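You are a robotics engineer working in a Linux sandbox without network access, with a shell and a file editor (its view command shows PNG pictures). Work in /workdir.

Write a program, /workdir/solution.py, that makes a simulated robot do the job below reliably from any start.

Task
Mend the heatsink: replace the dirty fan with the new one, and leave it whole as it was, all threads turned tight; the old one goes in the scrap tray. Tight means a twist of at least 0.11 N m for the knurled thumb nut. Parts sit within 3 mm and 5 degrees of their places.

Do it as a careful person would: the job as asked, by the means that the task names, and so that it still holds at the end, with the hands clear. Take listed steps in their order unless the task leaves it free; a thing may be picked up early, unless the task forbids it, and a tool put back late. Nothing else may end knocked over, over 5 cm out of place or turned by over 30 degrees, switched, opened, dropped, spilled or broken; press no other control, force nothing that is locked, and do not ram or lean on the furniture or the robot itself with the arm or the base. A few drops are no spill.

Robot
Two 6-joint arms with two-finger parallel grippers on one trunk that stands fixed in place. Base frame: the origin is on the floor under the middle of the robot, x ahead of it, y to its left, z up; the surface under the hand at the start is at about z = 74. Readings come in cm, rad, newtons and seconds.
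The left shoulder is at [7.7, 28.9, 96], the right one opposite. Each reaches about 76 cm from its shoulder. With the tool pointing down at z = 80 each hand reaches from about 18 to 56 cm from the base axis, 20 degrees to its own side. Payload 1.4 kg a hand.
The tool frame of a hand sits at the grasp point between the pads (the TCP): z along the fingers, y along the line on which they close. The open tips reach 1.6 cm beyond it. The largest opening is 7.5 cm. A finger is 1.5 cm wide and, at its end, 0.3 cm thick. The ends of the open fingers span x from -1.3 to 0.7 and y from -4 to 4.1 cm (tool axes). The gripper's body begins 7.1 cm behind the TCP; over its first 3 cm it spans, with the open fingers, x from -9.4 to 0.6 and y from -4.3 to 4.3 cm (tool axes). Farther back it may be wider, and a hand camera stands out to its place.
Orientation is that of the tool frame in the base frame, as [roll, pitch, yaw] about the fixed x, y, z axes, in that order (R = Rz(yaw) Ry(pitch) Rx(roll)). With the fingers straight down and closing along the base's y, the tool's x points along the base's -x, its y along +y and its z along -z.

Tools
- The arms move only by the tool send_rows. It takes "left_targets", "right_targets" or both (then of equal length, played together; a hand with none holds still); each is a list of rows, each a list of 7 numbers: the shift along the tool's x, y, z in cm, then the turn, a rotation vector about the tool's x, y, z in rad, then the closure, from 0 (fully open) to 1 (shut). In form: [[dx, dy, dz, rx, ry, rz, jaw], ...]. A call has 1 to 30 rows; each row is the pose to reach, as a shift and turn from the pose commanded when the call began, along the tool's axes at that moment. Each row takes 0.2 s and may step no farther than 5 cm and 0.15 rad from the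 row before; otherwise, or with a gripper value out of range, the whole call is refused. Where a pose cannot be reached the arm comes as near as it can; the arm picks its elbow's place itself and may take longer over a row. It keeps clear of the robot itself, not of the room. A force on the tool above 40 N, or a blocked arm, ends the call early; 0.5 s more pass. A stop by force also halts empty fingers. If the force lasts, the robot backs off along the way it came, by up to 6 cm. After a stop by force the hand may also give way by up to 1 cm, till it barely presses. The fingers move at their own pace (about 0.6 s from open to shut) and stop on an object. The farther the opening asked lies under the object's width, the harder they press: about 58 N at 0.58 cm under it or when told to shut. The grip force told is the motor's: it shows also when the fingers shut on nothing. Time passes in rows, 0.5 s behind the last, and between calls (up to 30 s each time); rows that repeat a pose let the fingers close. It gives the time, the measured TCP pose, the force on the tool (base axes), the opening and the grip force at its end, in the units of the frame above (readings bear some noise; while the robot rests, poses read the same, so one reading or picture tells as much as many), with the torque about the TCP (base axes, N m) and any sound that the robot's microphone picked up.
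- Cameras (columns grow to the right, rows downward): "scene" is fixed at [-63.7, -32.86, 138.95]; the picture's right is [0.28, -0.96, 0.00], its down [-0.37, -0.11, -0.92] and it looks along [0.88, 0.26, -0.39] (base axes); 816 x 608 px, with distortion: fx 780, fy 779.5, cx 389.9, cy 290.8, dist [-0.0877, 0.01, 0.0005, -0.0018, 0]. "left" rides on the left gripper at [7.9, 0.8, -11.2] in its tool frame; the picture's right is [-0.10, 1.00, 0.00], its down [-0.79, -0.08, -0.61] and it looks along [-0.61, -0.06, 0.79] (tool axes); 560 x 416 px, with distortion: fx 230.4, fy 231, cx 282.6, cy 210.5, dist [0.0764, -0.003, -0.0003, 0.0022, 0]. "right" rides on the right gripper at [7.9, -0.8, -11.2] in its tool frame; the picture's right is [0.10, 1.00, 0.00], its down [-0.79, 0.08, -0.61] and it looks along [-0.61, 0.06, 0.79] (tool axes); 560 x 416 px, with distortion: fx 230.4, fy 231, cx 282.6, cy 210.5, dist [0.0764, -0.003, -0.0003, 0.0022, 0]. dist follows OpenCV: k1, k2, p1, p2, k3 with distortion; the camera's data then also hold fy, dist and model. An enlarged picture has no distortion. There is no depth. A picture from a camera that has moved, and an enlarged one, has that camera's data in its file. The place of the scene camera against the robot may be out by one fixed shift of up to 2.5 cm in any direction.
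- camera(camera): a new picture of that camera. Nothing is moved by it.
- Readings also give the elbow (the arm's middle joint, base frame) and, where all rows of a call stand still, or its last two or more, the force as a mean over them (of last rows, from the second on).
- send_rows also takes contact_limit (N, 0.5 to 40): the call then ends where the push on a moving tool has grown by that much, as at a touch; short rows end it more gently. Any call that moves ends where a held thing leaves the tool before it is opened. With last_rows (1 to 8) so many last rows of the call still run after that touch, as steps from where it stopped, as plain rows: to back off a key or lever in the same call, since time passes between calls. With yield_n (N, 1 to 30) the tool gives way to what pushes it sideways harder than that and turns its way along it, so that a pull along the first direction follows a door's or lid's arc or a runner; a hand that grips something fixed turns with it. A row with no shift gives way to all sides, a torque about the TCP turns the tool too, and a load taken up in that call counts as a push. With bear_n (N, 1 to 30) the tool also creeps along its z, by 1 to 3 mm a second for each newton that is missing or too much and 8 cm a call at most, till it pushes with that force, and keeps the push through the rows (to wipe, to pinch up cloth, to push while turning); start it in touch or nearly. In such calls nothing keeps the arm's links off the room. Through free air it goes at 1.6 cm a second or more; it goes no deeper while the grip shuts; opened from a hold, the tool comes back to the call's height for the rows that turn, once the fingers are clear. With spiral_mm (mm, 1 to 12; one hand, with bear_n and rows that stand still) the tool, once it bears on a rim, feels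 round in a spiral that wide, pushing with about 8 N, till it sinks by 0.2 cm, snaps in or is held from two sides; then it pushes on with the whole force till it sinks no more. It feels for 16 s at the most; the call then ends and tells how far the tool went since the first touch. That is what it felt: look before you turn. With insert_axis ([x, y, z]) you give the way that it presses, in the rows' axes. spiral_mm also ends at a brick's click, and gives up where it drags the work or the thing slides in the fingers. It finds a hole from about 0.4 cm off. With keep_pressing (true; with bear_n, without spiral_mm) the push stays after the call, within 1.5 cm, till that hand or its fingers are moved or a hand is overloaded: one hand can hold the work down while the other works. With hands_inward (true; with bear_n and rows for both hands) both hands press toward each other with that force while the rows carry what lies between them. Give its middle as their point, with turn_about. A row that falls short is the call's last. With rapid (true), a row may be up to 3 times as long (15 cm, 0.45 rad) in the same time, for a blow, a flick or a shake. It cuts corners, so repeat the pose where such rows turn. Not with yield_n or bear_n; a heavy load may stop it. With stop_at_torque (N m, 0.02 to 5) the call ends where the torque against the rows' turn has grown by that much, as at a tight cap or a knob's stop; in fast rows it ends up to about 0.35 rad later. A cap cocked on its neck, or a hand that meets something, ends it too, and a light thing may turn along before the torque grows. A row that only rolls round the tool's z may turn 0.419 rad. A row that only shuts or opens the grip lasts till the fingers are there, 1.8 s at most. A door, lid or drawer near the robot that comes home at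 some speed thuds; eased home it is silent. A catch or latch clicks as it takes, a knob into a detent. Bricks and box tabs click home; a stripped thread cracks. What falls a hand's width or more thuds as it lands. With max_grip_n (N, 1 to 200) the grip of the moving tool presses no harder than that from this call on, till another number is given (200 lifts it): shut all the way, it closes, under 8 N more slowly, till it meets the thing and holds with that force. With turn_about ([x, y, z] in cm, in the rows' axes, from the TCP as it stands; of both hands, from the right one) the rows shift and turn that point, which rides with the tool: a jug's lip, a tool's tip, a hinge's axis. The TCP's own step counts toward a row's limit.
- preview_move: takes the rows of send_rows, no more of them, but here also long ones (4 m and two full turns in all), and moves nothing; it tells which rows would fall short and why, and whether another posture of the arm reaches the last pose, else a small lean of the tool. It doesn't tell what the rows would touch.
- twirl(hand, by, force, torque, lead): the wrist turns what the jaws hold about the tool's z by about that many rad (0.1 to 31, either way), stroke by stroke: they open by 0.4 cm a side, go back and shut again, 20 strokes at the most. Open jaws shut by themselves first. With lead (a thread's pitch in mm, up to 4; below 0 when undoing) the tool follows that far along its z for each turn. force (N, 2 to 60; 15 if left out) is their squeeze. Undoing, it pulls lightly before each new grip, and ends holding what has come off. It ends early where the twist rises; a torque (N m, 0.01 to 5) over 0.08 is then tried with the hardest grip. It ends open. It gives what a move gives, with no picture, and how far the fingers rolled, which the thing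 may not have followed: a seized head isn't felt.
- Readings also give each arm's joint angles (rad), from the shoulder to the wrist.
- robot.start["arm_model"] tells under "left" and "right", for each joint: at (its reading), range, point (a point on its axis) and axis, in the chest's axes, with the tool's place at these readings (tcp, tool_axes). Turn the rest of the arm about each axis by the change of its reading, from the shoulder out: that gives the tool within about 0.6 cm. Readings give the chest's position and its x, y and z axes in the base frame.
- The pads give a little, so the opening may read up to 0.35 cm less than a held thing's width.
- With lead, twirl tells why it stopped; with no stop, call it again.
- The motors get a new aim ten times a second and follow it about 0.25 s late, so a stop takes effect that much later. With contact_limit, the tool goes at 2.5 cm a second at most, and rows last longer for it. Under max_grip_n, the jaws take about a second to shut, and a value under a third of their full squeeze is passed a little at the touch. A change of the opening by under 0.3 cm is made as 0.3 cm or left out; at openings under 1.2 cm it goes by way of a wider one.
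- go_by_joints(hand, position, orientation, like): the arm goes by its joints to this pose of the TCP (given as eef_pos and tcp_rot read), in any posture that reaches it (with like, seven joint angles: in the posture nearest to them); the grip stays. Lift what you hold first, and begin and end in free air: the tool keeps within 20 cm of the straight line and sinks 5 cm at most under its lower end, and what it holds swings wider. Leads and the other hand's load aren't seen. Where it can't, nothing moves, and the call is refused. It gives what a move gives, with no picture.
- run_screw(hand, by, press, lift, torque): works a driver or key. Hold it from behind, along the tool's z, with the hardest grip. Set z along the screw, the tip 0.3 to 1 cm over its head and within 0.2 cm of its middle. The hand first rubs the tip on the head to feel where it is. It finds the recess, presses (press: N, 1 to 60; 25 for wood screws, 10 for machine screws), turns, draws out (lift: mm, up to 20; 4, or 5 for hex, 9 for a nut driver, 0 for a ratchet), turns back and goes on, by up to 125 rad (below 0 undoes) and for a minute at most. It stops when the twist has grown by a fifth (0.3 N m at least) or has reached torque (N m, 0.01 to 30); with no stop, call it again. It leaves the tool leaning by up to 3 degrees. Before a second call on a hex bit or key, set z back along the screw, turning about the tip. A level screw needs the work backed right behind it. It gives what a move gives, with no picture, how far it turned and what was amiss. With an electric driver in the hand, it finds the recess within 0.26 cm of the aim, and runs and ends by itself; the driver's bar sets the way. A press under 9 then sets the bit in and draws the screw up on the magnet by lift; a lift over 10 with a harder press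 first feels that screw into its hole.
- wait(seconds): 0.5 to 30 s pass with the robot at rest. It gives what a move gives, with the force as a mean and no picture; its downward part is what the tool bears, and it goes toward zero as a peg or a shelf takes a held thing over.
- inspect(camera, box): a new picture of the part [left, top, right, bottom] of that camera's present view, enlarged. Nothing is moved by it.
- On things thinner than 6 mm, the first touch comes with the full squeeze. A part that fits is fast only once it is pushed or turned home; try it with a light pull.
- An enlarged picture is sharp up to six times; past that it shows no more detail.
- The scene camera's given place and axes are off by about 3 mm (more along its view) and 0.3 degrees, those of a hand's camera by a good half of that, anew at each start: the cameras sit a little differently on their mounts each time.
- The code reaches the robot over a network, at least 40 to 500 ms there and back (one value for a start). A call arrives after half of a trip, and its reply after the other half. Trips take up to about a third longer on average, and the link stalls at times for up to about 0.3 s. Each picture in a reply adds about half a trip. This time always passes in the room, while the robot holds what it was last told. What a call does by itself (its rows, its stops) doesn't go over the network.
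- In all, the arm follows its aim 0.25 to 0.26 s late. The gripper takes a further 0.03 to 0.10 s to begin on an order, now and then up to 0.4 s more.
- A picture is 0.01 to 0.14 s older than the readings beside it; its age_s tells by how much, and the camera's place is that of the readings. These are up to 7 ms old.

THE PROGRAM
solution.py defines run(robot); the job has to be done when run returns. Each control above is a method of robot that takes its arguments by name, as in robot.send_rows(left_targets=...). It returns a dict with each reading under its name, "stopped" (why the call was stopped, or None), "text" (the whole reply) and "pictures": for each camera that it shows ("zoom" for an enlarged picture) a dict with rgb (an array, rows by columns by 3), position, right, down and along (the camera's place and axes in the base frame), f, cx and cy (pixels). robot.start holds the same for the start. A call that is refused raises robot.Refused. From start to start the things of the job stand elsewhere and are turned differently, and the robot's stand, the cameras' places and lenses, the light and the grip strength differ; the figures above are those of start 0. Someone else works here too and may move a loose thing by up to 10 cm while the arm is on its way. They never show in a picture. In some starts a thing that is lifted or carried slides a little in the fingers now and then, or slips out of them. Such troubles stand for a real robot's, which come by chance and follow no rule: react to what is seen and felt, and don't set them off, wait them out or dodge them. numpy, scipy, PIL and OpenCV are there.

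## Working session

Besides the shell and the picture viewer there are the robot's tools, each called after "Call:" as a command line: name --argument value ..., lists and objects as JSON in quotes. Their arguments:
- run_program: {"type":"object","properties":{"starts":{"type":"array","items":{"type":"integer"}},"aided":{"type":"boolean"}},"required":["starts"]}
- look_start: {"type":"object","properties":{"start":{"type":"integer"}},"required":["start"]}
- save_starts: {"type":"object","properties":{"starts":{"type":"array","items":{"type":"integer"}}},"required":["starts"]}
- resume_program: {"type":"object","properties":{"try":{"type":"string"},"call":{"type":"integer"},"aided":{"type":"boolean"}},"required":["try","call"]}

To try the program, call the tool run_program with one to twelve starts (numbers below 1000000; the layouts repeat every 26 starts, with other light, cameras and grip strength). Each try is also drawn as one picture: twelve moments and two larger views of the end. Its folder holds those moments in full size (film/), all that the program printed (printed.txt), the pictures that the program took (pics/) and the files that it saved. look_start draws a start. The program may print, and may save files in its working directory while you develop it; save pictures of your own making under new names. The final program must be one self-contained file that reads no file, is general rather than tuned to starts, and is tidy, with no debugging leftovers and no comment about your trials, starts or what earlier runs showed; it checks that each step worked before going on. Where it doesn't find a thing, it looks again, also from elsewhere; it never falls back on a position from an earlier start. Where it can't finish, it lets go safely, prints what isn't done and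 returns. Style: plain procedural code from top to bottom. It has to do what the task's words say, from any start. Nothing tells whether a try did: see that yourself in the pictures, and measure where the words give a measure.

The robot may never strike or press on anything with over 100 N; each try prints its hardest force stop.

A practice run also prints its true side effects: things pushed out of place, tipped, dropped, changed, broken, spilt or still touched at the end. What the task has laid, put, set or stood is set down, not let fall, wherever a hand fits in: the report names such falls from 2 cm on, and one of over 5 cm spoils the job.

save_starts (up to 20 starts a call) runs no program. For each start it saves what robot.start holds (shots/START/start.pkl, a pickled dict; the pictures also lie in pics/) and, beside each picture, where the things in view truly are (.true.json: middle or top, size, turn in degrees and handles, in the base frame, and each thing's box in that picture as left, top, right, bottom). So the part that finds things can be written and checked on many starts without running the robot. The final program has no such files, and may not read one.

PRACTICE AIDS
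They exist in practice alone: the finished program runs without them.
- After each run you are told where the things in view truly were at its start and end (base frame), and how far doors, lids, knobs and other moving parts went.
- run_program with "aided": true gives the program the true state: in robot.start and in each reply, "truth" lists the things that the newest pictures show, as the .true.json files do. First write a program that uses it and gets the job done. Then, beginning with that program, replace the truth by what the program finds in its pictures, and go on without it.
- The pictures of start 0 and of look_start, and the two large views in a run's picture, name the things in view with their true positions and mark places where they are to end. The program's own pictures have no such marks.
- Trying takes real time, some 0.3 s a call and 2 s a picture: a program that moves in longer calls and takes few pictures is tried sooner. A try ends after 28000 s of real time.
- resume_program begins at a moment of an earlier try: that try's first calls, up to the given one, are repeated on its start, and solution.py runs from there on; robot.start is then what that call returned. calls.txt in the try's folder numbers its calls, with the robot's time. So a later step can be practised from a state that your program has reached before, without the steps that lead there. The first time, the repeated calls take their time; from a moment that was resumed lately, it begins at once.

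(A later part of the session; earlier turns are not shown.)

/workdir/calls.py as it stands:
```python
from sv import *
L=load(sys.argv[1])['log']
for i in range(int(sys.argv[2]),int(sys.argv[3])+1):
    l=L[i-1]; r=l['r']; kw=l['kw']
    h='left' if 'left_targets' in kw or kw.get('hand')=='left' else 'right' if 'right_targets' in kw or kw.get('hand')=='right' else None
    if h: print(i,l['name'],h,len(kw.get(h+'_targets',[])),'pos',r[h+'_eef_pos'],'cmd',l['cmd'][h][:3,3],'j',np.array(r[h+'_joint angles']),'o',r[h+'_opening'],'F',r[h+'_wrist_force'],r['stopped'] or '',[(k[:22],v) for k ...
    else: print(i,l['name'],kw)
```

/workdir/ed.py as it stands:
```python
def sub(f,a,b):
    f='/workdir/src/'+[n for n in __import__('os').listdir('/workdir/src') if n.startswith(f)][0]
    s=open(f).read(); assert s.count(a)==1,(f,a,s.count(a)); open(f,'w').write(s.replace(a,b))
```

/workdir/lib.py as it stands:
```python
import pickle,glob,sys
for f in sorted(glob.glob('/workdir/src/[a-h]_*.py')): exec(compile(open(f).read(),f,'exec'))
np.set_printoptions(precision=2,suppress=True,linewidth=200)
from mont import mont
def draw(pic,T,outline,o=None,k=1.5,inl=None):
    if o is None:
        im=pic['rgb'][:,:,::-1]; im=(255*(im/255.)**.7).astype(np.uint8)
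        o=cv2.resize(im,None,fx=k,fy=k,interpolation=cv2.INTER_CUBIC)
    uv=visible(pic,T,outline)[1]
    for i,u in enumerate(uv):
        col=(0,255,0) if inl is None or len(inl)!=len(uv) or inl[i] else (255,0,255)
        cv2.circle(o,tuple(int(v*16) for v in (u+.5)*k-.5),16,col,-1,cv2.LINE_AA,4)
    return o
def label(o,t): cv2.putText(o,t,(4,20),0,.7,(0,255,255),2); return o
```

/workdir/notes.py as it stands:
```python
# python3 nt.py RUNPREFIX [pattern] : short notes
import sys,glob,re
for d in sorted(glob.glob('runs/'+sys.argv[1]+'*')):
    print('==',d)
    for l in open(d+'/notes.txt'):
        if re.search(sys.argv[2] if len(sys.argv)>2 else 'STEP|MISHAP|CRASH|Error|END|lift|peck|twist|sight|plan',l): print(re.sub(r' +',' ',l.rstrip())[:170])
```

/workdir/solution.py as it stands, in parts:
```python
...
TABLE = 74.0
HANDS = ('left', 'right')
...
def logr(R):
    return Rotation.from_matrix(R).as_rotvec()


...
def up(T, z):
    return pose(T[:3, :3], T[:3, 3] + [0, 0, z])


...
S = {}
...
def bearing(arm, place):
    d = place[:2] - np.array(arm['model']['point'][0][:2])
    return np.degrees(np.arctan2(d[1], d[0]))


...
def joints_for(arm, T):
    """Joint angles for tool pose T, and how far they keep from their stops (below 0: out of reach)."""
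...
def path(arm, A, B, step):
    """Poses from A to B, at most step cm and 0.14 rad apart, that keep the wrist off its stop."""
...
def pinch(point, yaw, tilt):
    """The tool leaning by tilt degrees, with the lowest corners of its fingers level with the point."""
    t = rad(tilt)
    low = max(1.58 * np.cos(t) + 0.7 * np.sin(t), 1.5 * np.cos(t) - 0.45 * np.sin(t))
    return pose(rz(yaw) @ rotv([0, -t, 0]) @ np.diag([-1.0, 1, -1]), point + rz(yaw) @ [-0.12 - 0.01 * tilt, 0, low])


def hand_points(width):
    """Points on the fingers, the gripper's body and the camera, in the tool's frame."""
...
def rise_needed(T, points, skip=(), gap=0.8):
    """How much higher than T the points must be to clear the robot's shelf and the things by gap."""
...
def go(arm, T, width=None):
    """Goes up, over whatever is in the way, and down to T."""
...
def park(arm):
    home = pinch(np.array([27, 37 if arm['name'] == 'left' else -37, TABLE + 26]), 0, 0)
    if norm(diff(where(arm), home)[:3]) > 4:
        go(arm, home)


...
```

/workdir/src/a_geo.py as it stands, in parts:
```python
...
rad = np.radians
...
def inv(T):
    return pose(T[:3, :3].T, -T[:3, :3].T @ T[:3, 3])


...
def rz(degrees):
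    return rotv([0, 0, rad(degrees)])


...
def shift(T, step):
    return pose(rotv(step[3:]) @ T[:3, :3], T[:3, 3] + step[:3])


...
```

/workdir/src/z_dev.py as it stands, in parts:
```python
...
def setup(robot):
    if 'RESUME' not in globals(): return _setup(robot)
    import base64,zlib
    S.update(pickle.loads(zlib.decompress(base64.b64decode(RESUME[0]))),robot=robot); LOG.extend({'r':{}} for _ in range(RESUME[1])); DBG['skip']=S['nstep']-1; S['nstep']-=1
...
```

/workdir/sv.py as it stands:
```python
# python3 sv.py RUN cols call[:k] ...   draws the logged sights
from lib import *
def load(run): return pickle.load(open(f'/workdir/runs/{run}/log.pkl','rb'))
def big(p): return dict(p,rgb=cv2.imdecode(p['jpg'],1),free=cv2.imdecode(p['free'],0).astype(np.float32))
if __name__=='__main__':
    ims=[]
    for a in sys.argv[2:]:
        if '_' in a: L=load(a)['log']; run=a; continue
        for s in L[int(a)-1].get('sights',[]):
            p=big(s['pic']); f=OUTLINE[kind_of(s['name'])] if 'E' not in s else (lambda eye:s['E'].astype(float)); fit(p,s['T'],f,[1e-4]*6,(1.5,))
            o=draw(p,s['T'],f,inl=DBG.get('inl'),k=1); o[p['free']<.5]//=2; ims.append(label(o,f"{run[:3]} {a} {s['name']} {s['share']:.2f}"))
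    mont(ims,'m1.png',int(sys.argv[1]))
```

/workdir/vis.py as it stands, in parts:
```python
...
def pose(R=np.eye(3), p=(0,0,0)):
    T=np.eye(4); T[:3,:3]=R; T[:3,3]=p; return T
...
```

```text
Trying again: the rest is not where it was
Trying again: the tray has moved
Trying again: the tray is not where it was
Trying again: the new fan is not where it was
Trying again: the new fan is not where it was
Trying again: the new fan is not where it was
Trying again: the new fan is not where it was
Trying again: the new fan is not where it was
Trying again: the new fan is not where it was
Giving up: the new fan is not where it was. Not done: mount the new fan, mount the filter, mount the guard, tighten the first nut, tighten the second nut.

start 106: the program ran to its end; ended at 1095 s after 723 calls; force stops 0; side effects: none; picture: runs/027_start106/film.png
truly, at the start (base frame, cm): new fan middle [32.8, 0.5, 75.2], turned 69.0 degrees; dust filter middle [48.8, 9.2, 82.6], turned -135.0 degrees; wire guard middle [48.8, 9.2, 83.4], turned -135.0 degrees; knurled thumb nut middle [48.8, 12.7, 84.1], turned -135.0 degrees; knurled thumb nut middle [48.8, 5.7, 84.1], turned -135.0 degrees; dirty fan middle [48.8, 9.2, 81.0], turned -135.0 degrees; cool scrap top [60.5, 23.7, 74.4], turned -135.0 degrees; brown parts box lid flap middle [31.1, -13.4, 74.1], turned to 0.0 degrees (shut 90.0, open 0.0); brown parts box left lid wing middle [17.3, -12.2, 74.1], turned to 0.0 degrees (shut 90.0, open 0.0); brown parts box lid middle [24.6, -20.0, 74.1], turned to 0.0 degrees (shut 90.0, open 0.0); ribbed parts rest middle [44.2, -8.8, 74.6], turned -135.0 degrees; copper heatsink middle [48.8, 9.2, 78.9], turned -135.0 degrees; brown parts box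 right lid wing middle [32.3, -27.3, 74.1], turned to 0.0 degrees (shut 90.0, open 0.0); brown parts box back wall middle [17.7, -26.8, 74.1], turned to -0.0 degrees (shut 90.0, open 0.0); scrap tray middle [60.5, 23.7, 75.7], turned -135.0 degrees; brown parts box right back ear middle [26.0, -35.1, 74.1], turned to 0.0 degrees (shut 90.0, open 0.0)
truly, at the end (base frame, cm): new fan middle [49.9, 9.1, 83.9], turned -148.0 degrees; dust filter middle [47.0, -11.2, 75.5], turned -135.0 degrees; wire guard middle [41.5, -5.7, 75.5], turned -134.0 degrees; knurled thumb nut middle [34.1, 10.2, 75.0], turned 148.0 degrees; knurled thumb nut middle [43.7, 20.8, 75.0], turned -156.0 degrees; dirty fan middle [60.5, 23.7, 75.6], turned -136.0 degrees; cool scrap top [60.5, 23.7, 74.4], turned -135.0 degrees; brown parts box right back ear middle [26.0, -35.1, 74.1], turned to 0.0 degrees (shut 90.0, open 0.0); leaflet middle [34.2, -57.5, 87.3], turned -135.0 degrees; brown parts box right side middle [18.8, -42.3, 74.1], turned to 0.0 degrees (shut 90.0, open 0.0); brown parts box right lid wing middle [32.3, -27.3, 74.1], turned to 0.0 degrees (shut 90.0, open 0.0); brown parts box back wall middle [17.7, -26.8, 74.1], turned to -0.0 degrees (shut 90.0, open 0.0); brown parts box middle [10.5, -34.1, 74.1], turned -45.0 degrees; brown parts box lid middle [24.6, -20.0, 74.1], turned to 0.0 degrees (shut 90.0, open 0.0); brown parts box lid flap middle [31.1, -13.4, 74.1], turned to 0.0 degrees (shut 90.0, open 0.0); brown parts box left lid wing middle [17.3, -12.2, 74.1], turned to 0.0 degrees (shut 90.0, open 0.0)
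truly, parts that move: brown parts box lid flap turns from 90 (shut) to 0 (open) degrees: 0 at the start, 0 to 0 on the way, 0 at the end; brown parts box left lid wing turns from 90 (shut) to 0 (open) degrees: 0 at the start, 0 to 0 on the way, 0 at the end; brown parts box lid turns from 90 (shut) to 0 (open) degrees: 0 at the start, 0 to 0 on the way, 0 at the end; brown parts box right lid wing turns from 90 (shut) to 0 (open) degrees: 0 at the start, 0 to 0 on the way, 0 at the end; brown parts box back wall turns from 90 (shut) to 0 (open) degrees: -0 at the start, -0 to -0 on the way, -0 at the end; brown parts box right back ear turns from 90 (shut) to 0 (open) degrees: 0 at the start, 0 to 0 on the way, 0 at the end; brown parts box right side turns from 90 (shut) to 0 (open) degrees: 0 at the start, 0 to 0 on the way, 0 at the end
Trying again: the second nut does not show on its stud
Trying again: the heatsink is not where it was
Trying again: the new fan does not go onto the studs
Trying again: the heatsink is not where it was
Trying again: the new fan does not go onto the studs
Trying again: the new fan is not where it was
Trying again: the heatsink is not where it was
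Giving up: the new fan is nowhere to be seen. Not done: mount the new fan, mount the filter, mount the guard, tighten the first nut, tighten the second nut.
```

```bash
cd /workdir; python3 notes.py 027 'MISHAP|CRASH|END' | awk '{k=$0; sub(/^\[[0-9]+\] /,"",k); if(k!=p) print; p=k}'
```

```text
== runs/027_start104
[185] MISHAP the second nut does not show on its stud @ take_off_nut unscrew reach_nut nut_rise
[190] MISHAP the heatsink is not where it was @ take_off_nut find hunt see_sink
[271] MISHAP the rest is not where it was @ lay locate
[336] MISHAP the new fan is not where it was @ mount fetch locate
[434] END 1084.06 35.40
== runs/027_start106
[206] MISHAP the second nut does not show on its stud @ take_off_nut unscrew reach_nut nut_rise
[210] MISHAP the heatsink is not where it was @ take_off_nut find hunt see_sink
[419] MISHAP the new fan does not go onto the studs @ mount peck
[438] MISHAP the heatsink is not where it was @ mount peck see_sink
[541] MISHAP the new fan does not go onto the studs @ mount peck
[634] MISHAP the new fan is not where it was @ mount locate
[670] MISHAP the heatsink is not where it was @ mount find hunt look_at use see_sink
[723] END 1338.33 47.62
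== runs/027_start108
[15] MISHAP left hand out of reach, approached as far as the arm can @ note_stack survey travel park go send
[23] END 56.93 4.00
== runs/027_start110
[178] MISHAP the hand is held up @ take_off_nut unscrew reach_nut settle
[182] MISHAP the heatsink is not where it was @ take_off_nut unscrew see_sink
[340] MISHAP the tray is not where it was @ lay locate
[378] MISHAP the new fan is not where it was @ mount locate
[427] MISHAP the new fan is nowhere to be seen @ mount find hunt
[477] END 1130.62 42.57
== runs/027_start115
[208] MISHAP the second nut does not show on its stud @ take_off_nut unscrew reach_nut nut_rise
[212] MISHAP the heatsink has moved @ take_off_nut find hunt see_sink
[242] MISHAP the heatsink is not where it was @ take_off_nut find hunt look_at use see_sink
[249] MISHAP the heatsink has moved @ take_off_nut find hunt see_sink
[302] MISHAP the rest is not where it was @ lay locate
[340] MISHAP no arm can take the dirty fan there @ lay fetch choose choose
[352] END 967.29 34.74
== runs/027_start119
[218] MISHAP the heatsink has moved @ take_off_nut unscrew see_sink
[229] MISHAP the heatsink is not where it was @ lay fetch see_sink
[255] END 742.52 20.82
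== runs/027_start120
[187] MISHAP the heatsink is not where it was @ take_off_nut unscrew reach_nut see_sink
[310] MISHAP the rest is not where it was @ lay locate
[343] MISHAP the tray is not where it was @ lay locate
[354] MISHAP no arm can take the new fan there @ mount fetch choose choose
[366] END 990.63 24.33
== runs/027_start122
[22] MISHAP left hand out of reach, approached as far as the arm can @ note_stack survey travel go send
[175] MISHAP the hand is held up @ take_off_nut unscrew reach_nut settle
[179] MISHAP the second nut does not show on its stud @ take_off_nut unscrew nut_rise
[186] MISHAP the second nut is not where it was @ take_off_nut lay fetch locate
[205] MISHAP no arm can take the second nut there @ take_off_nut lay fetch choose choose
[208] END 648.87 25.27
== runs/027_start126
[220] MISHAP the heatsink is not where it was @ take_off_nut unscrew reach_nut see_sink
[262] MISHAP the rest is not where it was @ lay locate
[330] MISHAP left hand out of reach, approached as far as the arm can @ mount fetch move send
[376] END 919.65 31.35
== runs/027_start129
[202] MISHAP the second nut does not show on its stud @ take_off_nut unscrew reach_nut nut_rise
[206] MISHAP the heatsink is not where it was @ take_off_nut find hunt see_sink
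[259] MISHAP the rest is not where it was @ lay locate
[332] MISHAP the tray has moved @ lay
[336] MISHAP the tray is not where it was @ lay locate
[357] MISHAP the new fan is not where it was @ mount fetch locate
[448] END 1129.19 40.43
```

```bash
cd /workdir; python3 notes.py 027_start104 . | sed -n '1,75p'; python3 sv.py 4 027_start104 178 185 190 027_start110 177 182 027_start120 187 027_start126 220 027_start122 174 179
```

```text
== runs/027_start104
[0] STEP find the things 0 0
[8] learn left [-0.51 0.52 7.16 -0.86 -2.91 0.19] 1.68
[10] learn left [ 4.46 -0.06 1.33 -0.44 -0.43 0.35] 3.82
[14] learn right [17.34 9.37 5.91 0.91 -2.21 -2. ] 1.32
[16] learn right [-0.82 0.18 -1.07 0.12 0.07 -0.02] 0.99
[16] STEP take off the first nut 36 None
[19] learn left [ 0.66 -4.65 1.17 -0.83 -0.24 0.15] 6.27
[21] learn left [-0.49 -1.2 0.53 -0.14 -0.23 0.07] 2.56
[23] learn left [ 0.87 0.6 0.47 -0.09 0.14 0.06] 2.18
[25] learn left [-1.5 0.44 -0.58 -0.16 0.03 -0.08] 1.53
[31] stroke [-0.01 -0.08 -0.03] 0.82 0.01 0.01
[38] stroke [0. 0.01 0.22] 0.77 -0.03 0.01
[45] stroke [-0. -0.01 0.64] 0.76 -0.01 0.00
[51] learn left [-1.17 -0.95 0.04 -0.53 0.5 0.18] 15.41
[52] stroke [0.01 0.04 1.12] 0.77 -0.02 0.01
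[59] stroke [0. 0.03 1.51] 0.82 0.00 0.01
[67] stroke [0. 0.01 1.94] 0.83 0.01 0.02
[75] stroke [-0. -0.03 2.31] 0.91 -0.04 0.04
[85] stroke [0. 0.02 2.66] 0.84 -0.02 -0.01
[92] stroke [0.01 0.04 3.12] 0.83 -0.02 0.03
[97] lift 0.02
[103] stroke [0.01 0.04 3.48] 0.87 0.00 0.04
[108] lift -0.04
[114] stroke [0.01 0.04 3.86] 0.83 -0.03 -0.01
[119] lift 0.60
[121] plan first nut 0.25 left tilt 13 turn -38 goal [24. 0. 74.] 90
[124] sight first nut held 0.70 [-0.95 -0.91 0.71 -0.18 -0. 0. ]
[128] sight first nut 0.76 [ 0.56 1.01 0.08 0.06 -0.02 -0. ]
[128] STEP take off the second nut 439 None
[132] learn right [-1.91 2.03 -1.83 0.42 0.07 0.03] 3.36
[134] learn right [-0.57 0.65 0.34 0.24 0.03 -0.14] 2.10
[136] learn right [ 0.76 1.58 0.71 0.47 -0.07 -0.06] 4.09
[138] learn right [ 0.79 0.84 -0.34 0.28 -0.25 -0.23] 2.89
[143] stroke [-0.1 0.02 -0.15] 0.94 -0.03 -0.02
[150] stroke [-0.03 0. 0.27] 0.90 -0.03 -0.02
[157] stroke [-0.14 0.02 0.69] 0.93 -0.03 0.03
[164] stroke [-0.17 0.03 1.04] 0.96 0.01 0.02
[171] stroke [-0.39 0.06 1.39] 0.91 -0.01 0.01
[177] learn right [-0.98 1.09 1.19 0.79 0.64 -0.27] 23.44
[179] stroke [-1.32 0.18 1.56] 0.78 -0.02 -0.01
[185] learn right [-1.58 1.17 6.33 -0.25 -0.24 -1.37] 162.70
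[185] MISHAP the second nut does not show on its stud @ take_off_nut unscrew reach_nut nut_rise
[190] sink share 0.61 0.26
[190] MISHAP the heatsink is not where it was @ take_off_nut find hunt see_sink
[204] stroke [-0.07 0.01 2.21] 0.85 0.01 0.01
[211] stroke [-0.07 0.01 2.61] 0.92 0.01 0.05
[219] stroke [-0.1 0.02 3.02] 0.91 -0.02 0.01
[222] sink share 0.84 0.86
[224] lift 0.04
[230] stroke [-0.08 0.01 3.41] 0.95 -0.01 0.05
[233] sink share 0.71 0.88
[235] sink share 0.85 0.85
[235] lift 0.03
[241] stroke [-0.11 0.02 3.8 ] 0.93 0.00 0.03
[244] sink share 0.84 0.84
[246] sink share 0.82 0.86
[246] lift 0.61
[248] sink share 0.85 0.64
[248] learn right [ 0.05 -0.87 -0.03 0.5 -0.5 -0.04] 16.82
[248] plan second nut 0.11 right tilt 12 turn 16 goal [27. 3.5 74. ] 180
[251] sight second nut held 0.65 [ 0.46 1.12 -1.02 -0.13 -0.11 -0. ]
[255] sight second nut 0.85 [ 1.12 0.25 -0.42 -0.07 0.07 -0. ]
[255] STEP lay the guard aside 800 None
[255] plan guard 0.25 right tilt 7 turn 15 goal [0. 4. 1.] 0
[259] sight guard 0.81 [-0.07 -0.03 0.03 0.11 0.13 0. ]
[262] sight guard 0.79 [ 0.02 0.03 -0.02 -0.05 -0.09 -0.02]
[271] sight rest 0.63 [-3.81 -8.37 -5.24 0.03 0.05 -0.89]
[271] MISHAP the rest is not where it was @ lay locate
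[277] plan guard 0.09 right tilt 7 turn 13 goal [0. 4. 1.] 0
[280] sight guard held 0.74 [-0.56 0.19 0.43 0.03 0.06 0.04]
[284] sight guard 0.84 [ 1.79 -0.89 -0.05 -2.39 2.43 -0.6 ]
[284] STEP lay the filter aside 851 None
[284] plan filter 0.56 right tilt 7 turn -61 goal [ 0. -4. 1.2] -90
[288] sight filter 0.85 [-0.04 -0.08 0.07 -0.1 -0.03 -0.08]
```

View /workdir/m1.png

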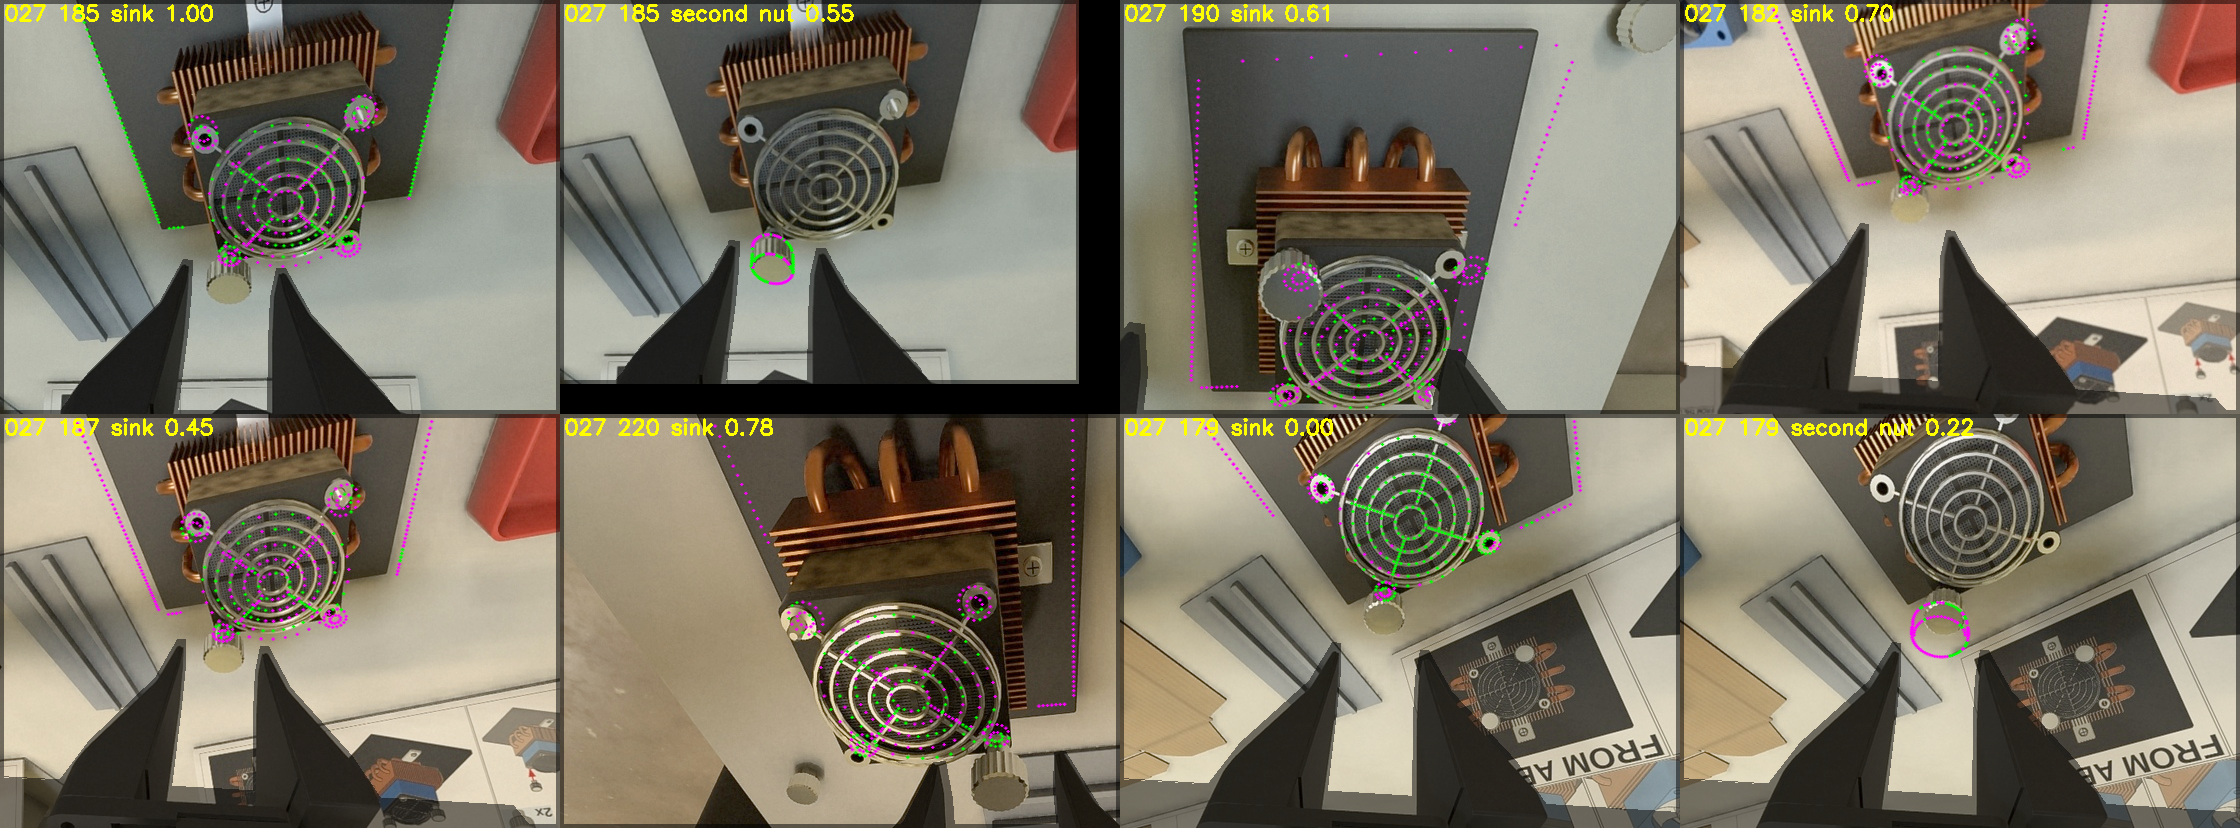

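```bash
cd /workdir; python3 - <<'E'
from ed import sub
sub('d',"""    change = shift(sink['pose'], [x, y, 0, 0, 0, turn * rad(3)]) @ inv(sink['pose'])
""","""    middle = sink['pose'][:3, 3]
    change = pose(rz(3 * turn), middle + [x, y, 0]) @ pose(p=-middle)
""")
E
python3 calls.py 027_start108 8 23; python3 calls.py 027_start122 18 25; python3 calls.py 027_start126 322 331;  python3 notes.py 027_start126 . | tail -42 | head -8
```

```text
8 camera {'camera': 'left'}
9 send_rows left 11 pos [32.02, 12.76, 98.81] cmd [31.91 13.08 98.58] j [0.45 0.21 0.   1.56 1.37 1.56 1.15] o 7.51 F [1.4, -1.1, 0.3]  
10 camera {'camera': 'left'}
11 send_rows left 18 pos [27.44, 37.32, 101.69] cmd [31.9  12.86 98.96] j [-0.28 -0.02  0.    1.69  1.45  1.57 -0.28] o 7.51 F [-0.9, 0.0, -0.8]  
12 send_rows right 18 pos [31.96, -12.96, 98.63] cmd [ 26.88 -37.   101.58] j [ 0.59  0.31  0.    1.44  1.39  1.57 -0.1 ] o 7.51 F [-1.5, -1.4, -1.0]  
13 inspect {'camera': 'right', 'box': [129, 128, 440, 297]}
14 camera {'camera': 'right'}
15 send_rows left 10 pos [27.51, 43.98, 101.99] cmd [ 27.46  37.26 101.87] j [-0.46  0.12  0.    1.54  1.53  1.58 -0.69] o 7.51 F [2.0, 0.0, 0.8]  [('left hand out of reach', 'row 6 (row 6: joint 4 at its end (1 is at the shoulder); short by 1.1 cm and 0.035 rad)')]
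16 wait {'seconds': 0.5}
17 send_rows left 1 pos [27.55, 43.95, 101.94] cmd [ 27.51  43.98 101.99] j [-0.46  0.13  0.    1.54  1.53  1.58 -0.68] o 7.51 F [-0.8, -0.4, -0.4]  
18 go_by_joints left 0 pos [27.47, 43.98, 101.91] cmd [ 27.47  43.98 102.13] j [-0.45  0.13  0.    1.55  1.53  1.59 -0.68] o 7.51 F [0.6, 0.9, 0.2]  
19 send_rows left 5 pos [27.5, 45.05, 101.74] cmd [ 27.47  43.98 102.13] j [-0.48  0.15  0.    1.53  1.53  1.59 -0.75] o 7.51 F [0.7, 0.2, 0.5]  [('left hand out of reach', 'row 2 (row 2: joint 4 at its end (1 is at the shoulder); short by 1.3 cm and 0.052 rad)')]
20 wait {'seconds': 0.5}
21 send_rows left 1 pos [27.46, 45.1, 101.72] cmd [ 27.5   45.05 101.74] j [-0.48  0.15  0.    1.53  1.53  1.6  -0.75] o 7.51 F [-0.9, -0.6, -0.7]  
22 send_rows right 30 pos [24.27, -40.46, 91.85] cmd [ 31.91 -13.08  98.58] j [-0.28  0.01  0.    2.1   1.25  1.61 -1.42] o 7.51 F [-3.4, 2.7, -1.6]  
23 send_rows right 1 pos [24.28, -40.45, 91.85] cmd [ 24.19 -40.47  91.93] j [-0.28  0.01  0.    2.1   1.25  1.61 -1.42] o 7.51 F [-1.6, 0.6, -0.5]  
18 send_rows left 18 pos [29.08, 14.36, 98.87] cmd [ 25.53  36.75 101.58] j [0.52 0.22 0.   1.56 1.42 1.57 0.49] o 7.5 F [-0.1, 1.3, 0.2]  
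19 camera {'camera': 'left'}
20 send_rows left 9 pos [27.06, 25.56, 98.55] cmd [29.22 14.11 98.8 ] j [0.17 0.01 0.   1.81 1.39 1.56 0.15] o 7.5 F [0.5, -1.0, 1.3]  
21 camera {'camera': 'left'}
22 send_rows left 18 pos [36.32, 3.27, 98.43] cmd [27.01 25.62 98.59] j [0.65 0.67 0.   0.91 1.52 1.56 0.61] o 7.5 F [-1.4, 1.6, -0.8]  [('left hand out of reach', 'row 18 (row 18: joint 4 at its end (1 is at the shoulder); short by 0.2 cm and 0.087 rad)')]
23 wait {'seconds': 0.5}
24 send_rows left 1 pos [36.34, 3.3, 98.45] cmd [36.32  3.27 98.43] j [0.65 0.67 0.   0.91 1.52 1.55 0.61] o 7.5 F [-1.6, 1.3, -1.7]  
25 go_by_joints left 0 pos [36.35, 3.3, 98.44] cmd [36.34  3.3  98.44] j [0.65 0.67 0.   0.91 1.52 1.55 0.61] o 7.5 F [-1.5, 1.4, -1.0]  
322 send_rows left 6 pos [56.63, 20.07, 79.63] cmd [56.68 20.27 77.27] j [ 0.18  0.97  0.    1.13  0.75  1.39 -0.59] o 7.46 F [-5.6, 0.5, -0.9]  
323 inspect {'camera': 'left', 'box': [175, 43, 407, 243]}
324 send_rows left 2 pos [56.55, 19.87, 81.17] cmd [56.68 20.27 80.27] j [ 0.18  0.95  0.    1.09  0.8   1.39 -0.58] o 7.46 F [0.5, 0.1, 0.2]  
325 send_rows left 30 pos [30.9, -1.4, 80.55] cmd [56.61 19.98 81.48] j [0.88 0.68 0.   1.61 0.71 1.57 0.18] o 7.46 F [1.4, -0.7, 1.2]  
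326 send_rows left 6 pos [25.0, -6.03, 80.51] cmd [30.79 -1.18 80.33] j [1.05 0.74 0.   1.51 0.8  1.57 0.36] o 7.46 F [-0.6, 0.7, 0.4]  
327 inspect {'camera': 'left', 'box': [185, 67, 374, 240]}
328 send_rows left 13 pos [24.01, -6.13, 81.14] cmd [24.84 -5.92 80.3 ] j [ 1.1   0.55  0.    1.8   0.59  1.33 -1.11] o 7.46 F [0.0, 0.6, -0.3]  
329 inspect {'camera': 'left', 'box': [174, 42, 382, 228]}
330 send_rows left 8 pos [24.28, -6.15, 80.19] cmd [24.01 -6.1  81.36] j [ 1.1   0.58  0.    1.8   0.57  1.32 -1.12] o 7.46 F [-1.0, -0.3, 1.0]  [('left hand out of reach', "row 5 (row 5: the arm would meet the robot's body; short by 0.3 cm and 0.0 rad)")]
331 wait {'seconds': 0.5}
[272] plan guard 0.13 left tilt 8 turn 7 goal [0. 4. 1.] 0
[276] sight guard held 0.79 [0.69 0.55 1.37 0. 0.07 0.14]
[280] sight guard 0.84 [ 3.37 -0.51 1.06 -2.56 2.57 0.32]
[280] STEP lay the filter aside 805 None
[280] plan filter 1.53 left tilt 30 turn 6 goal [ 0. -4. 1.2] 0
[284] sight filter 0.80 [-0.16 0.17 0.07 0.08 -0.04 0.01]
[286] learn left [ 1.19 2.09 0.57 0.09 -0.09 0.2 ] 21.89
[287] sight filter 0.77 [-1.07 -1.97 -0.11 -0.05 0.03 -0.09]
```

```bash
cd /workdir; python3 notes.py 027_start110 'plan|peck|sight|MISH|STEP' | sed -n '/mount the new/,$p' | head -20;  python3 notes.py 027_start106 'plan|peck|sight|MISH|STEP' | sed -n '/mount the new/,$p' | head -48
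```

```text
[351] STEP mount the new fan 949 None
[351] plan new fan 1.96 right tilt 0 turn -85 goal [0. 0. 5.8] 0
[355] sight new fan 0.85 [ 6.65 3.21 -3.25 0.15 0.67 -0.51]
[357] sight new fan 0.76 [ 0.15 -0.02 0.98 -0.12 -0.32 -0.12]
[364] sight new fan held 0.68 [0.27 0.2 0.2 0.43 0.25 0.24]
[371] sight new fan held 0.74 [-0.19 0.89 0.45 0.18 0.08 -0.09]
[371] peck [-1.2 1.36 -3.26] [ 0.09 0.02 -0. ] hover [ 0.1 0.47 -0.3 ]
[374] sight new fan held 0.77 [-0.1 -0.22 0.01 -0.59 -0.3 0.23]
[374] peck [-1.02 1.4 -3.32] [-0.6 -0.86 0.14] hover [ 0.1 0.47 -0.3 ]
[378] sight new fan 0.31 [-0.2 0.34 0.51 0.9 0.58 0.48]
[378] MISHAP the new fan is not where it was @ mount locate
[427] MISHAP the new fan is nowhere to be seen @ mount find hunt
[313] STEP mount the new fan 817 None
[313] plan new fan 0.69 left tilt 7 turn -19 goal [0. 0. 5.8] 0
[317] sight new fan 0.80 [-5.99 -1.1 4.2 -2.66 1.15 -1.08]
[317] plan new fan 1.20 left tilt 7 turn 71 goal [0. 0. 5.8] 0
[319] sight new fan 0.84 [ 2.49 0. 0.27 0.98 -2.78 1.41]
[321] sight new fan 0.85 [ 0.11 0.11 -0.57 0.12 0.13 0.02]
[330] sight new fan held 0.77 [ 0.04 -2.42 0.51 -0.27 0.02 0.38]
[339] sight new fan held 0.84 [ 0.46 1.09 -0.06 1.04 -0.39 -0.28]
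[339] peck [-0.64 -0.32 3.03] [ 0.27 -0.9 -0.36] hover [ 0.37 -0.73 0.79]
[342] sight new fan held 0.80 [ 0.18 -0.38 -0.36 0.02 0.03 0.05]
[348] sight new fan held 0.80 [ 0.09 1.18 0.04 0.03 -0.01 0.07]
[348] peck [-0.12 0.71 3.59] [-0.87 -0.42 -0.17] hover [-0.41 0.15 0.48]
[351] sight new fan held 0.80 [-0.29 -0.84 0.35 -0.06 -0. -0.03]
[360] sight new fan held 0.78 [-0.01 -0.15 -0. 0.01 -0.07 0.06]
[360] peck [0.58 0.02 3.69] [-0.57 -0.19 -0.06] hover [0.83 0.01 0.58]
[363] sight new fan held 0.80 [-0.82 -0.22 -0.15 -0.04 0.01 -0.03]
[372] sight new fan held 0.78 [ 0.96 0.35 0.3 1.64 -0.69 -0.06]
[372] peck [ 0.53 -1.12 2.82] [-0.23 -1.93 -0.25] hover [ 0.97 -0.46 0.93]
[375] sight new fan held 0.78 [ 0.05 0.53 -0.24 0.07 -0.18 -0.02]
[384] sight new fan held 0.81 [ 0.02 -0.13 -0.05 0.02 0.1 -0.11]
[384] peck [-0.48 0.83 3.66] [-0.49 -0.09 -0.16] hover [-0.19 1.21 0.78]
[387] sight new fan held 0.77 [ 0.06 0.18 0.42 0.06 -0.11 0.13]
[396] sight new fan held 0.80 [-0.19 -0.61 -0.61 0.08 0. -0.14]
[396] peck [-0.3 -1.11 3.55] [-0.56 -0.49 -0.23] hover [ 1.2 -0.1 0.96]
[399] sight new fan held 0.75 [ 0.29 -0.39 0.42 -0.09 -0.07 0.14]
[406] sight new fan held 0.76 [ 0.03 1.4 0.19 0.1 -0.05 0.02]
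[406] peck [2.59 1.49 4.13] [-0.26 -0.27 0.03] hover [0.82 1.71 0.75]
[409] sight new fan held 0.79 [-0.25 -0.42 -0.49 0.12 0.09 -0.13]
[418] sight new fan held 0.73 [ 0.23 -0.03 0.07 0.27 -0.05 -0.02]
[418] peck [ 0.56 2.84 -3.94] [0.15 0.88 0.08] hover [-1.69 -1.09 -0.03]
[419] MISHAP the new fan does not go onto the studs @ mount peck
[421] plan new fan 0.48 left tilt 4 turn 72 goal [0. 0. 5.8] 0
[424] sight new fan held 0.81 [-0.02 0.28 -0.25 -0.33 0.15 0.11]
[433] sight new fan held 0.75 [ 0.37 0.4 0.89 1.2 -0.81 0.04]
[433] peck [-2.39 4.96 9.8 ] [-0.07 -1.45 -2.47] hover [1.91 0.83 5.77]
[436] sight new fan held 0.79 [-0.12 -0.01 -1.08 0.46 -0.16 0.01]
[438] MISHAP the heatsink is not where it was @ mount peck see_sink
[448] plan new fan 0.68 left tilt 3 turn 72 goal [0. 0. 5.8] 0
[452] sight new fan held 0.78 [-0.38 -0.39 0.96 0.27 -0.06 0.1 ]
[461] sight new fan held 0.76 [ 0.4 0.22 -0.57 0.03 -0.05 -0.03]
[461] peck [0.52 0.64 3.39] [ 0.29 -0.37 -0.19] hover [-0.32 0.11 1.06]
[464] sight new fan held 0.78 [ 0.36 0.01 0.18 0.02 -0. -0.06]
[473] sight new fan held 0.75 [-0.71 0.12 -0.12 0.19 -0.02 -0.03]
[473] peck [0.03 0.49 3.54] [-0.02 -0.44 -0.01] hover [0.25 0.76 0.57]
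[476] sight new fan held 0.78 [-0.02 -0.22 -0.15 -0.04 0.01 0.03]
[485] sight new fan held 0.75 [ 0.44 0.18 0.46 -0.03 -0.13 -0.02]
[485] peck [ 2.14 -0.89 4. ] [-0.6 -0.06 0.1 ] hover [1.53 0.55 0.81]
[488] sight new fan held 0.78 [-0.34 0.17 -0.82 0.23 0.13 0. ]
```

```bash
cd /workdir; cat runs/027_start108/notes.txt; python3 sv.py 3 027_start108 4 5 8 10 14 027_start122 19
```

```text
[0] STEP find the things 0 0
[8]   learn left [-1.86  2.04  8.1  -0.44  0.19  0.25] 0.14
[10]   sink share 0.83 0.61
[10]   learn left [-1.46  5.41  1.26 -0.44 -0.49  0.03] 5.69
[14]   learn right [-17.14  19.28   3.66  -0.35  -2.34  89.76] 1625.37
[15] MISHAP left hand out of reach, approached as far as the arm can @ note_stack survey travel park go send
[19] MISHAP left hand out of reach, approached as far as the arm can @ note_stack survey travel park go send
[23] END 56.93 4.00
```

View /workdir/m1.png

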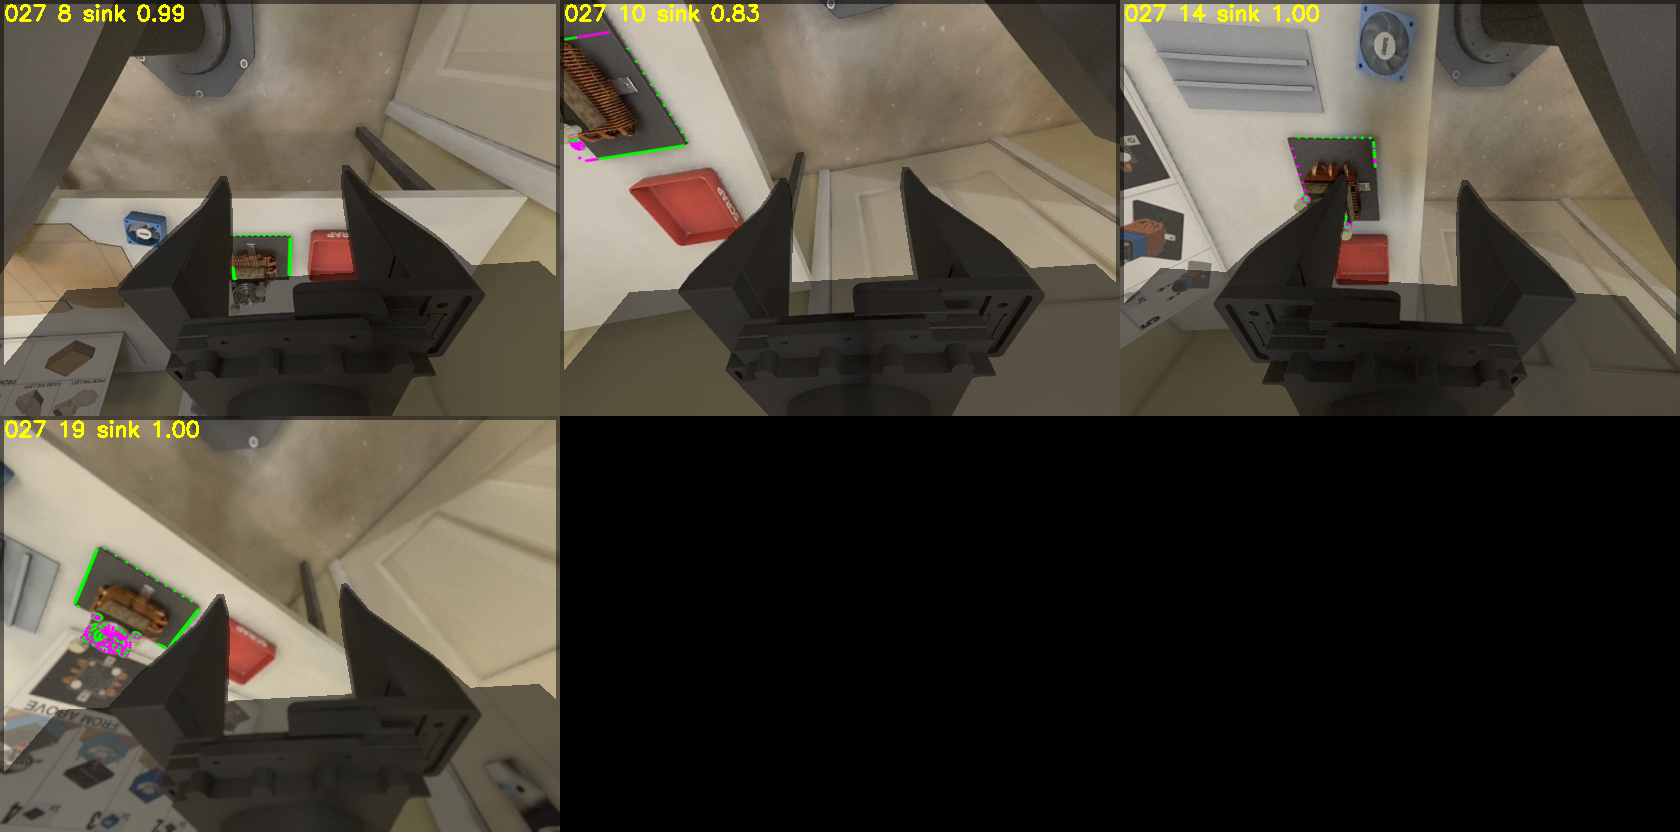

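View /workdir/start0/pics/000_scene.png

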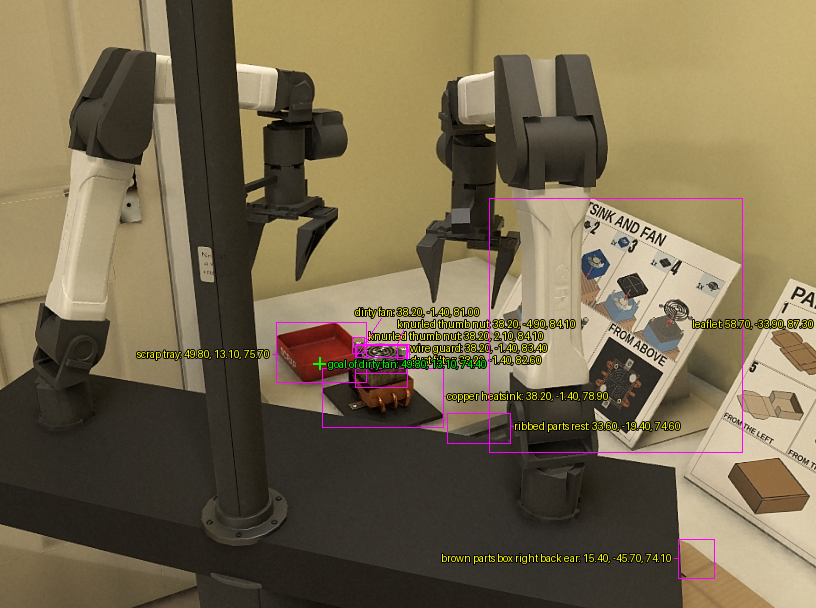

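```bash
cd /workdir; cat > pv.py <<'E'
def run(robot):
    setup(robot); out=[]
    for hand in HANDS:
        arm=S[hand]; other=S['left' if hand=='right' else 'right']
        park(other)
        go(arm,pinch(np.array([30,0,TABLE+14]),bearing(arm,np.array([30,0])),0))
        first=True
        for x,y in ((20,-2),(20,-10),(20,-22),(23,-6),(26,0),(26,-6),(23,-14)):
            for turn in (-100,-70,-35,0,35,70,100):
                for tilt in (-10,8):
                    p=np.array([x,y,TABLE+.9]); T=pinch(p,bearing(arm,p)+turn,tilt)
                    way=path(arm,arm['command'],up(T,10),6)[1::3]+[up(T,10),up(T,5),T]
                    rows=[inv(arm['command'])@C for C in way]; rows=[np.r_[R[:3,3],logr(R[:3,:3]),0].tolist() for R in rows]
                    r=robot.preview_move(**{hand+'_targets':rows})
                    if first: print({k:v for k,v in r.items() if k!='pictures'}); first=False
                    out.append((hand,x,y,turn,tilt,len(rows),r['text'],T,joints_for(arm,T),rise_needed(T,hand_points(7.5))))
    pickle.dump(out,open('pv.pkl','wb'))
E
cat src/[a-h]_*.py src/z_dev.py pv.py > solution.py
```

```text
(no output)
```

Call:
run_program --starts '[1]' --aided true

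```text
start 1: the program ran to its end; ended at 36 s after 205 calls; force stops 0; side effects: none; picture: runs/028_start1/film.png
truly, at the start (base frame, cm): new fan middle [29.9, 1.9, 75.2], turned 8.0 degrees; dust filter middle [48.8, 9.2, 82.6], turned -135.0 degrees; wire guard middle [48.8, 9.2, 83.4], turned -135.0 degrees; knurled thumb nut middle [48.8, 12.7, 84.1], turned -135.0 degrees; knurled thumb nut middle [48.8, 5.7, 84.1], turned -135.0 degrees; dirty fan middle [48.8, 9.2, 81.0], turned -135.0 degrees; cool scrap top [60.5, 23.7, 74.4], turned -135.0 degrees; brown parts box lid flap middle [31.1, -13.4, 74.1], turned to 0.0 degrees (shut 90.0, open 0.0); brown parts box left lid wing middle [17.3, -12.2, 74.1], turned to 0.0 degrees (shut 90.0, open 0.0); brown parts box lid middle [24.6, -20.0, 74.1], turned to 0.0 degrees (shut 90.0, open 0.0); ribbed parts rest middle [44.2, -8.8, 74.6], turned -135.0 degrees; copper heatsink middle [48.8, 9.2, 78.9], turned -135.0 degrees; brown parts box right lid wing middle [32.3, -27.3, 74.1], turned to 0.0 degrees (shut 90.0, open 0.0); brown parts box back wall middle [17.7, -26.8, 74.1], turned to -0.0 degrees (shut 90.0, open 0.0); brown parts box right back ear middle [26.0, -35.1, 74.1], turned to 0.0 degrees (shut 90.0, open 0.0); scrap tray middle [60.5, 23.7, 75.7], turned -135.0 degrees
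truly, at the end (base frame, cm): new fan middle [29.9, 1.9, 75.2], turned 8.0 degrees; dust filter middle [48.8, 9.2, 82.6], turned -135.0 degrees; wire guard middle [48.8, 9.2, 83.4], turned -135.0 degrees; knurled thumb nut middle [48.8, 12.7, 84.1], turned -135.0 degrees; knurled thumb nut middle [48.8, 5.7, 84.1], turned -135.0 degrees; dirty fan middle [48.8, 9.2, 81.0], turned -135.0 degrees; cool scrap top [60.5, 23.7, 74.4], turned -135.0 degrees; brown parts box lid flap middle [31.1, -13.4, 74.1], turned to 0.0 degrees (shut 90.0, open 0.0); ribbed parts rest middle [44.2, -8.8, 74.6], turned -135.0 degrees; brown parts box left lid wing middle [17.3, -12.2, 74.1], turned to 0.0 degrees (shut 90.0, open 0.0); copper heatsink middle [48.8, 9.2, 78.9], turned -135.0 degrees; brown parts box lid middle [24.6, -20.0, 74.1], turned to 0.0 degrees (shut 90.0, open 0.0); brown parts box right lid wing middle [32.3, -27.3, 74.1], turned to 0.0 degrees (shut 90.0, open 0.0); brown parts box back wall middle [17.7, -26.8, 74.1], turned to -0.0 degrees (shut 90.0, open 0.0); scrap tray middle [60.5, 23.7, 75.7], turned -135.0 degrees; brown parts box middle [10.5, -34.1, 74.1], turned -45.0 degrees
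truly, parts that move: brown parts box lid flap turns from 90 (shut) to 0 (open) degrees: 0 at the start, 0 to 0 on the way, 0 at the end; brown parts box left lid wing turns from 90 (shut) to 0 (open) degrees: 0 at the start, 0 to 0 on the way, 0 at the end; brown parts box lid turns from 90 (shut) to 0 (open) degrees: 0 at the start, 0 to 0 on the way, 0 at the end; brown parts box right lid wing turns from 90 (shut) to 0 (open) degrees: 0 at the start, 0 to 0 on the way, 0 at the end; brown parts box back wall turns from 90 (shut) to 0 (open) degrees: -0 at the start, -0 to -0 on the way, -0 at the end; brown parts box right back ear turns from 90 (shut) to 0 (open) degrees: 0 at the start, 0 to 0 on the way, 0 at the end; brown parts box right side turns from 90 (shut) to 0 (open) degrees: 0 at the start, 0 to 0 on the way, 0 at the end
e': [6.0, 6.0, 2.5], 'yaw': 8.0, 'tilt': 0, 'foot_top_z': [74.0, 76.5]}, {'name': 'dust filter', 'centre': [48.8, 9.2, 82.6], 'size': [6.0, 6.0, 0.7], 'yaw': -135.0, 'tilt': 0, 'foot_top_z': [82.3, 83.0]}, {'name': 'wire guard', 'centre': [48.8, 9.2, 83.4], 'size': [5.9, 5.9, 0.8], 'yaw': -135.0, 'tilt': 0, 'foot_top_z': [83.0, 83.8]}, {'name': 'knurled thumb nut', 'centre': [48.8, 12.7, 84.1], 'size': [1.8, 1.8, 2.0], 'yaw': -135.0, 'tilt': 0, 'foot_top_z': [83.1, 85.1]}, {'name': 'knurled thumb nut', 'centre': [48.8, 5.7, 84.1], 'size': [1.8, 1.8, 2.0], 'yaw': -135.0, 'tilt': 0, 'foot_top_z': [83.1, 85.1]}, {'name': 'dirty fan', 'centre': [48.8, 9.2, 81.0], 'size': [6.0, 6.0, 2.5], 'yaw': -135.0, 'tilt': 0, 'foot_top_z': [79.8, 82.3]}, {'name': 'cool scrap', 'top': [60.5, 23.7, 74.4], 'size': [12.4, 11.4], 'yaw': -135.0}, {'name': 'brown parts box lid flap', 'centre': [31.1, -13.4, 74.1], 'handles': [[32.1, -12.5, 74.1]], 'moves':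 'turns', 'axis': [0.71, -0.71, 0.0], 'pivot': [29.6, -14.9, 74.1], 'now': 0.0, 'shut_open': [90.0, 0.0]}, {'name': 'ribbed parts rest', 'centre': [44.2, -8.8, 74.6], 'size': [9.0, 18.0, 1.2], 'yaw': -135.0, 'tilt': 0, 'foot_top_z': [74.0, 75.2]}, {'name': 'brown parts box left lid wing', 'centre': [17.3, -12.2, 74.1], 'handles': [[17.0, -10.3, 74.1]], 'moves': 'turns', 'axis': [0.71, 0.71, 0.0], 'pivot': [18.4, -13.8, 74.1], 'now': 0.0, 'shut_open': [90.0, 0.0]}, {'name': 'copper heatsink', 'centre': [48.8, 9.2, 78.9], 'size': [16.0, 13.0, 9.8], 'yaw': -135.0, 'tilt': 0, 'foot_top_z': [74.0, 83.8]}, {'name': 'brown parts box lid', 'centre': [24.6, -20.0, 74.1], 'moves': 'turns', 'axis': [0.71, -0.71, 0.0], 'pivot': [19.5, -25.0, 74.1], 'now': 0.0, 'shut_open': [90.0, 0.0]}, {'name': 'brown parts box right lid wing', 'centre': [32.3, -27.3, 74.1], 'handles': [[34.3, -27.5, 74.1]], 'moves': 'turns', 'axis': [-0.71, -0.71, 0.0], 'pivot': [30.7, -26.1, 74.1], 'now': 0.0, 'shut_open': [90.0, 0.0]}, {'name': 'brown parts box back wall', 'centre': [17.7, -26.8, 74.1], 'moves': 'turns', 'axis': [0.71, -0.71, 0.0], 'pivot': [15.9, -28.6, 74.1], 'now': -0.0, 'shut_open': [90.0, 0.0]}, {'name': 'brown parts box right back ear', 'centre': [26.0, -35.1, 74.1], 'handles': [[27.2, -33.3, 74.1]], 'moves': 'turns', 'axis': [0.71, -0.71, 0.0], 'pivot': [24.0, -37.2, 74.1], 'now': 0.0, 'shut_open': [90.0, 0.0]}, {'name': 'scrap tray', 'centre': [60.5, 23.7, 75.7], 'size': [13.0, 12.0, 3.5], 'yaw': -135.0, 'tilt': 0, 'foot_top_z': [74.0, 77.5]}]}
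```

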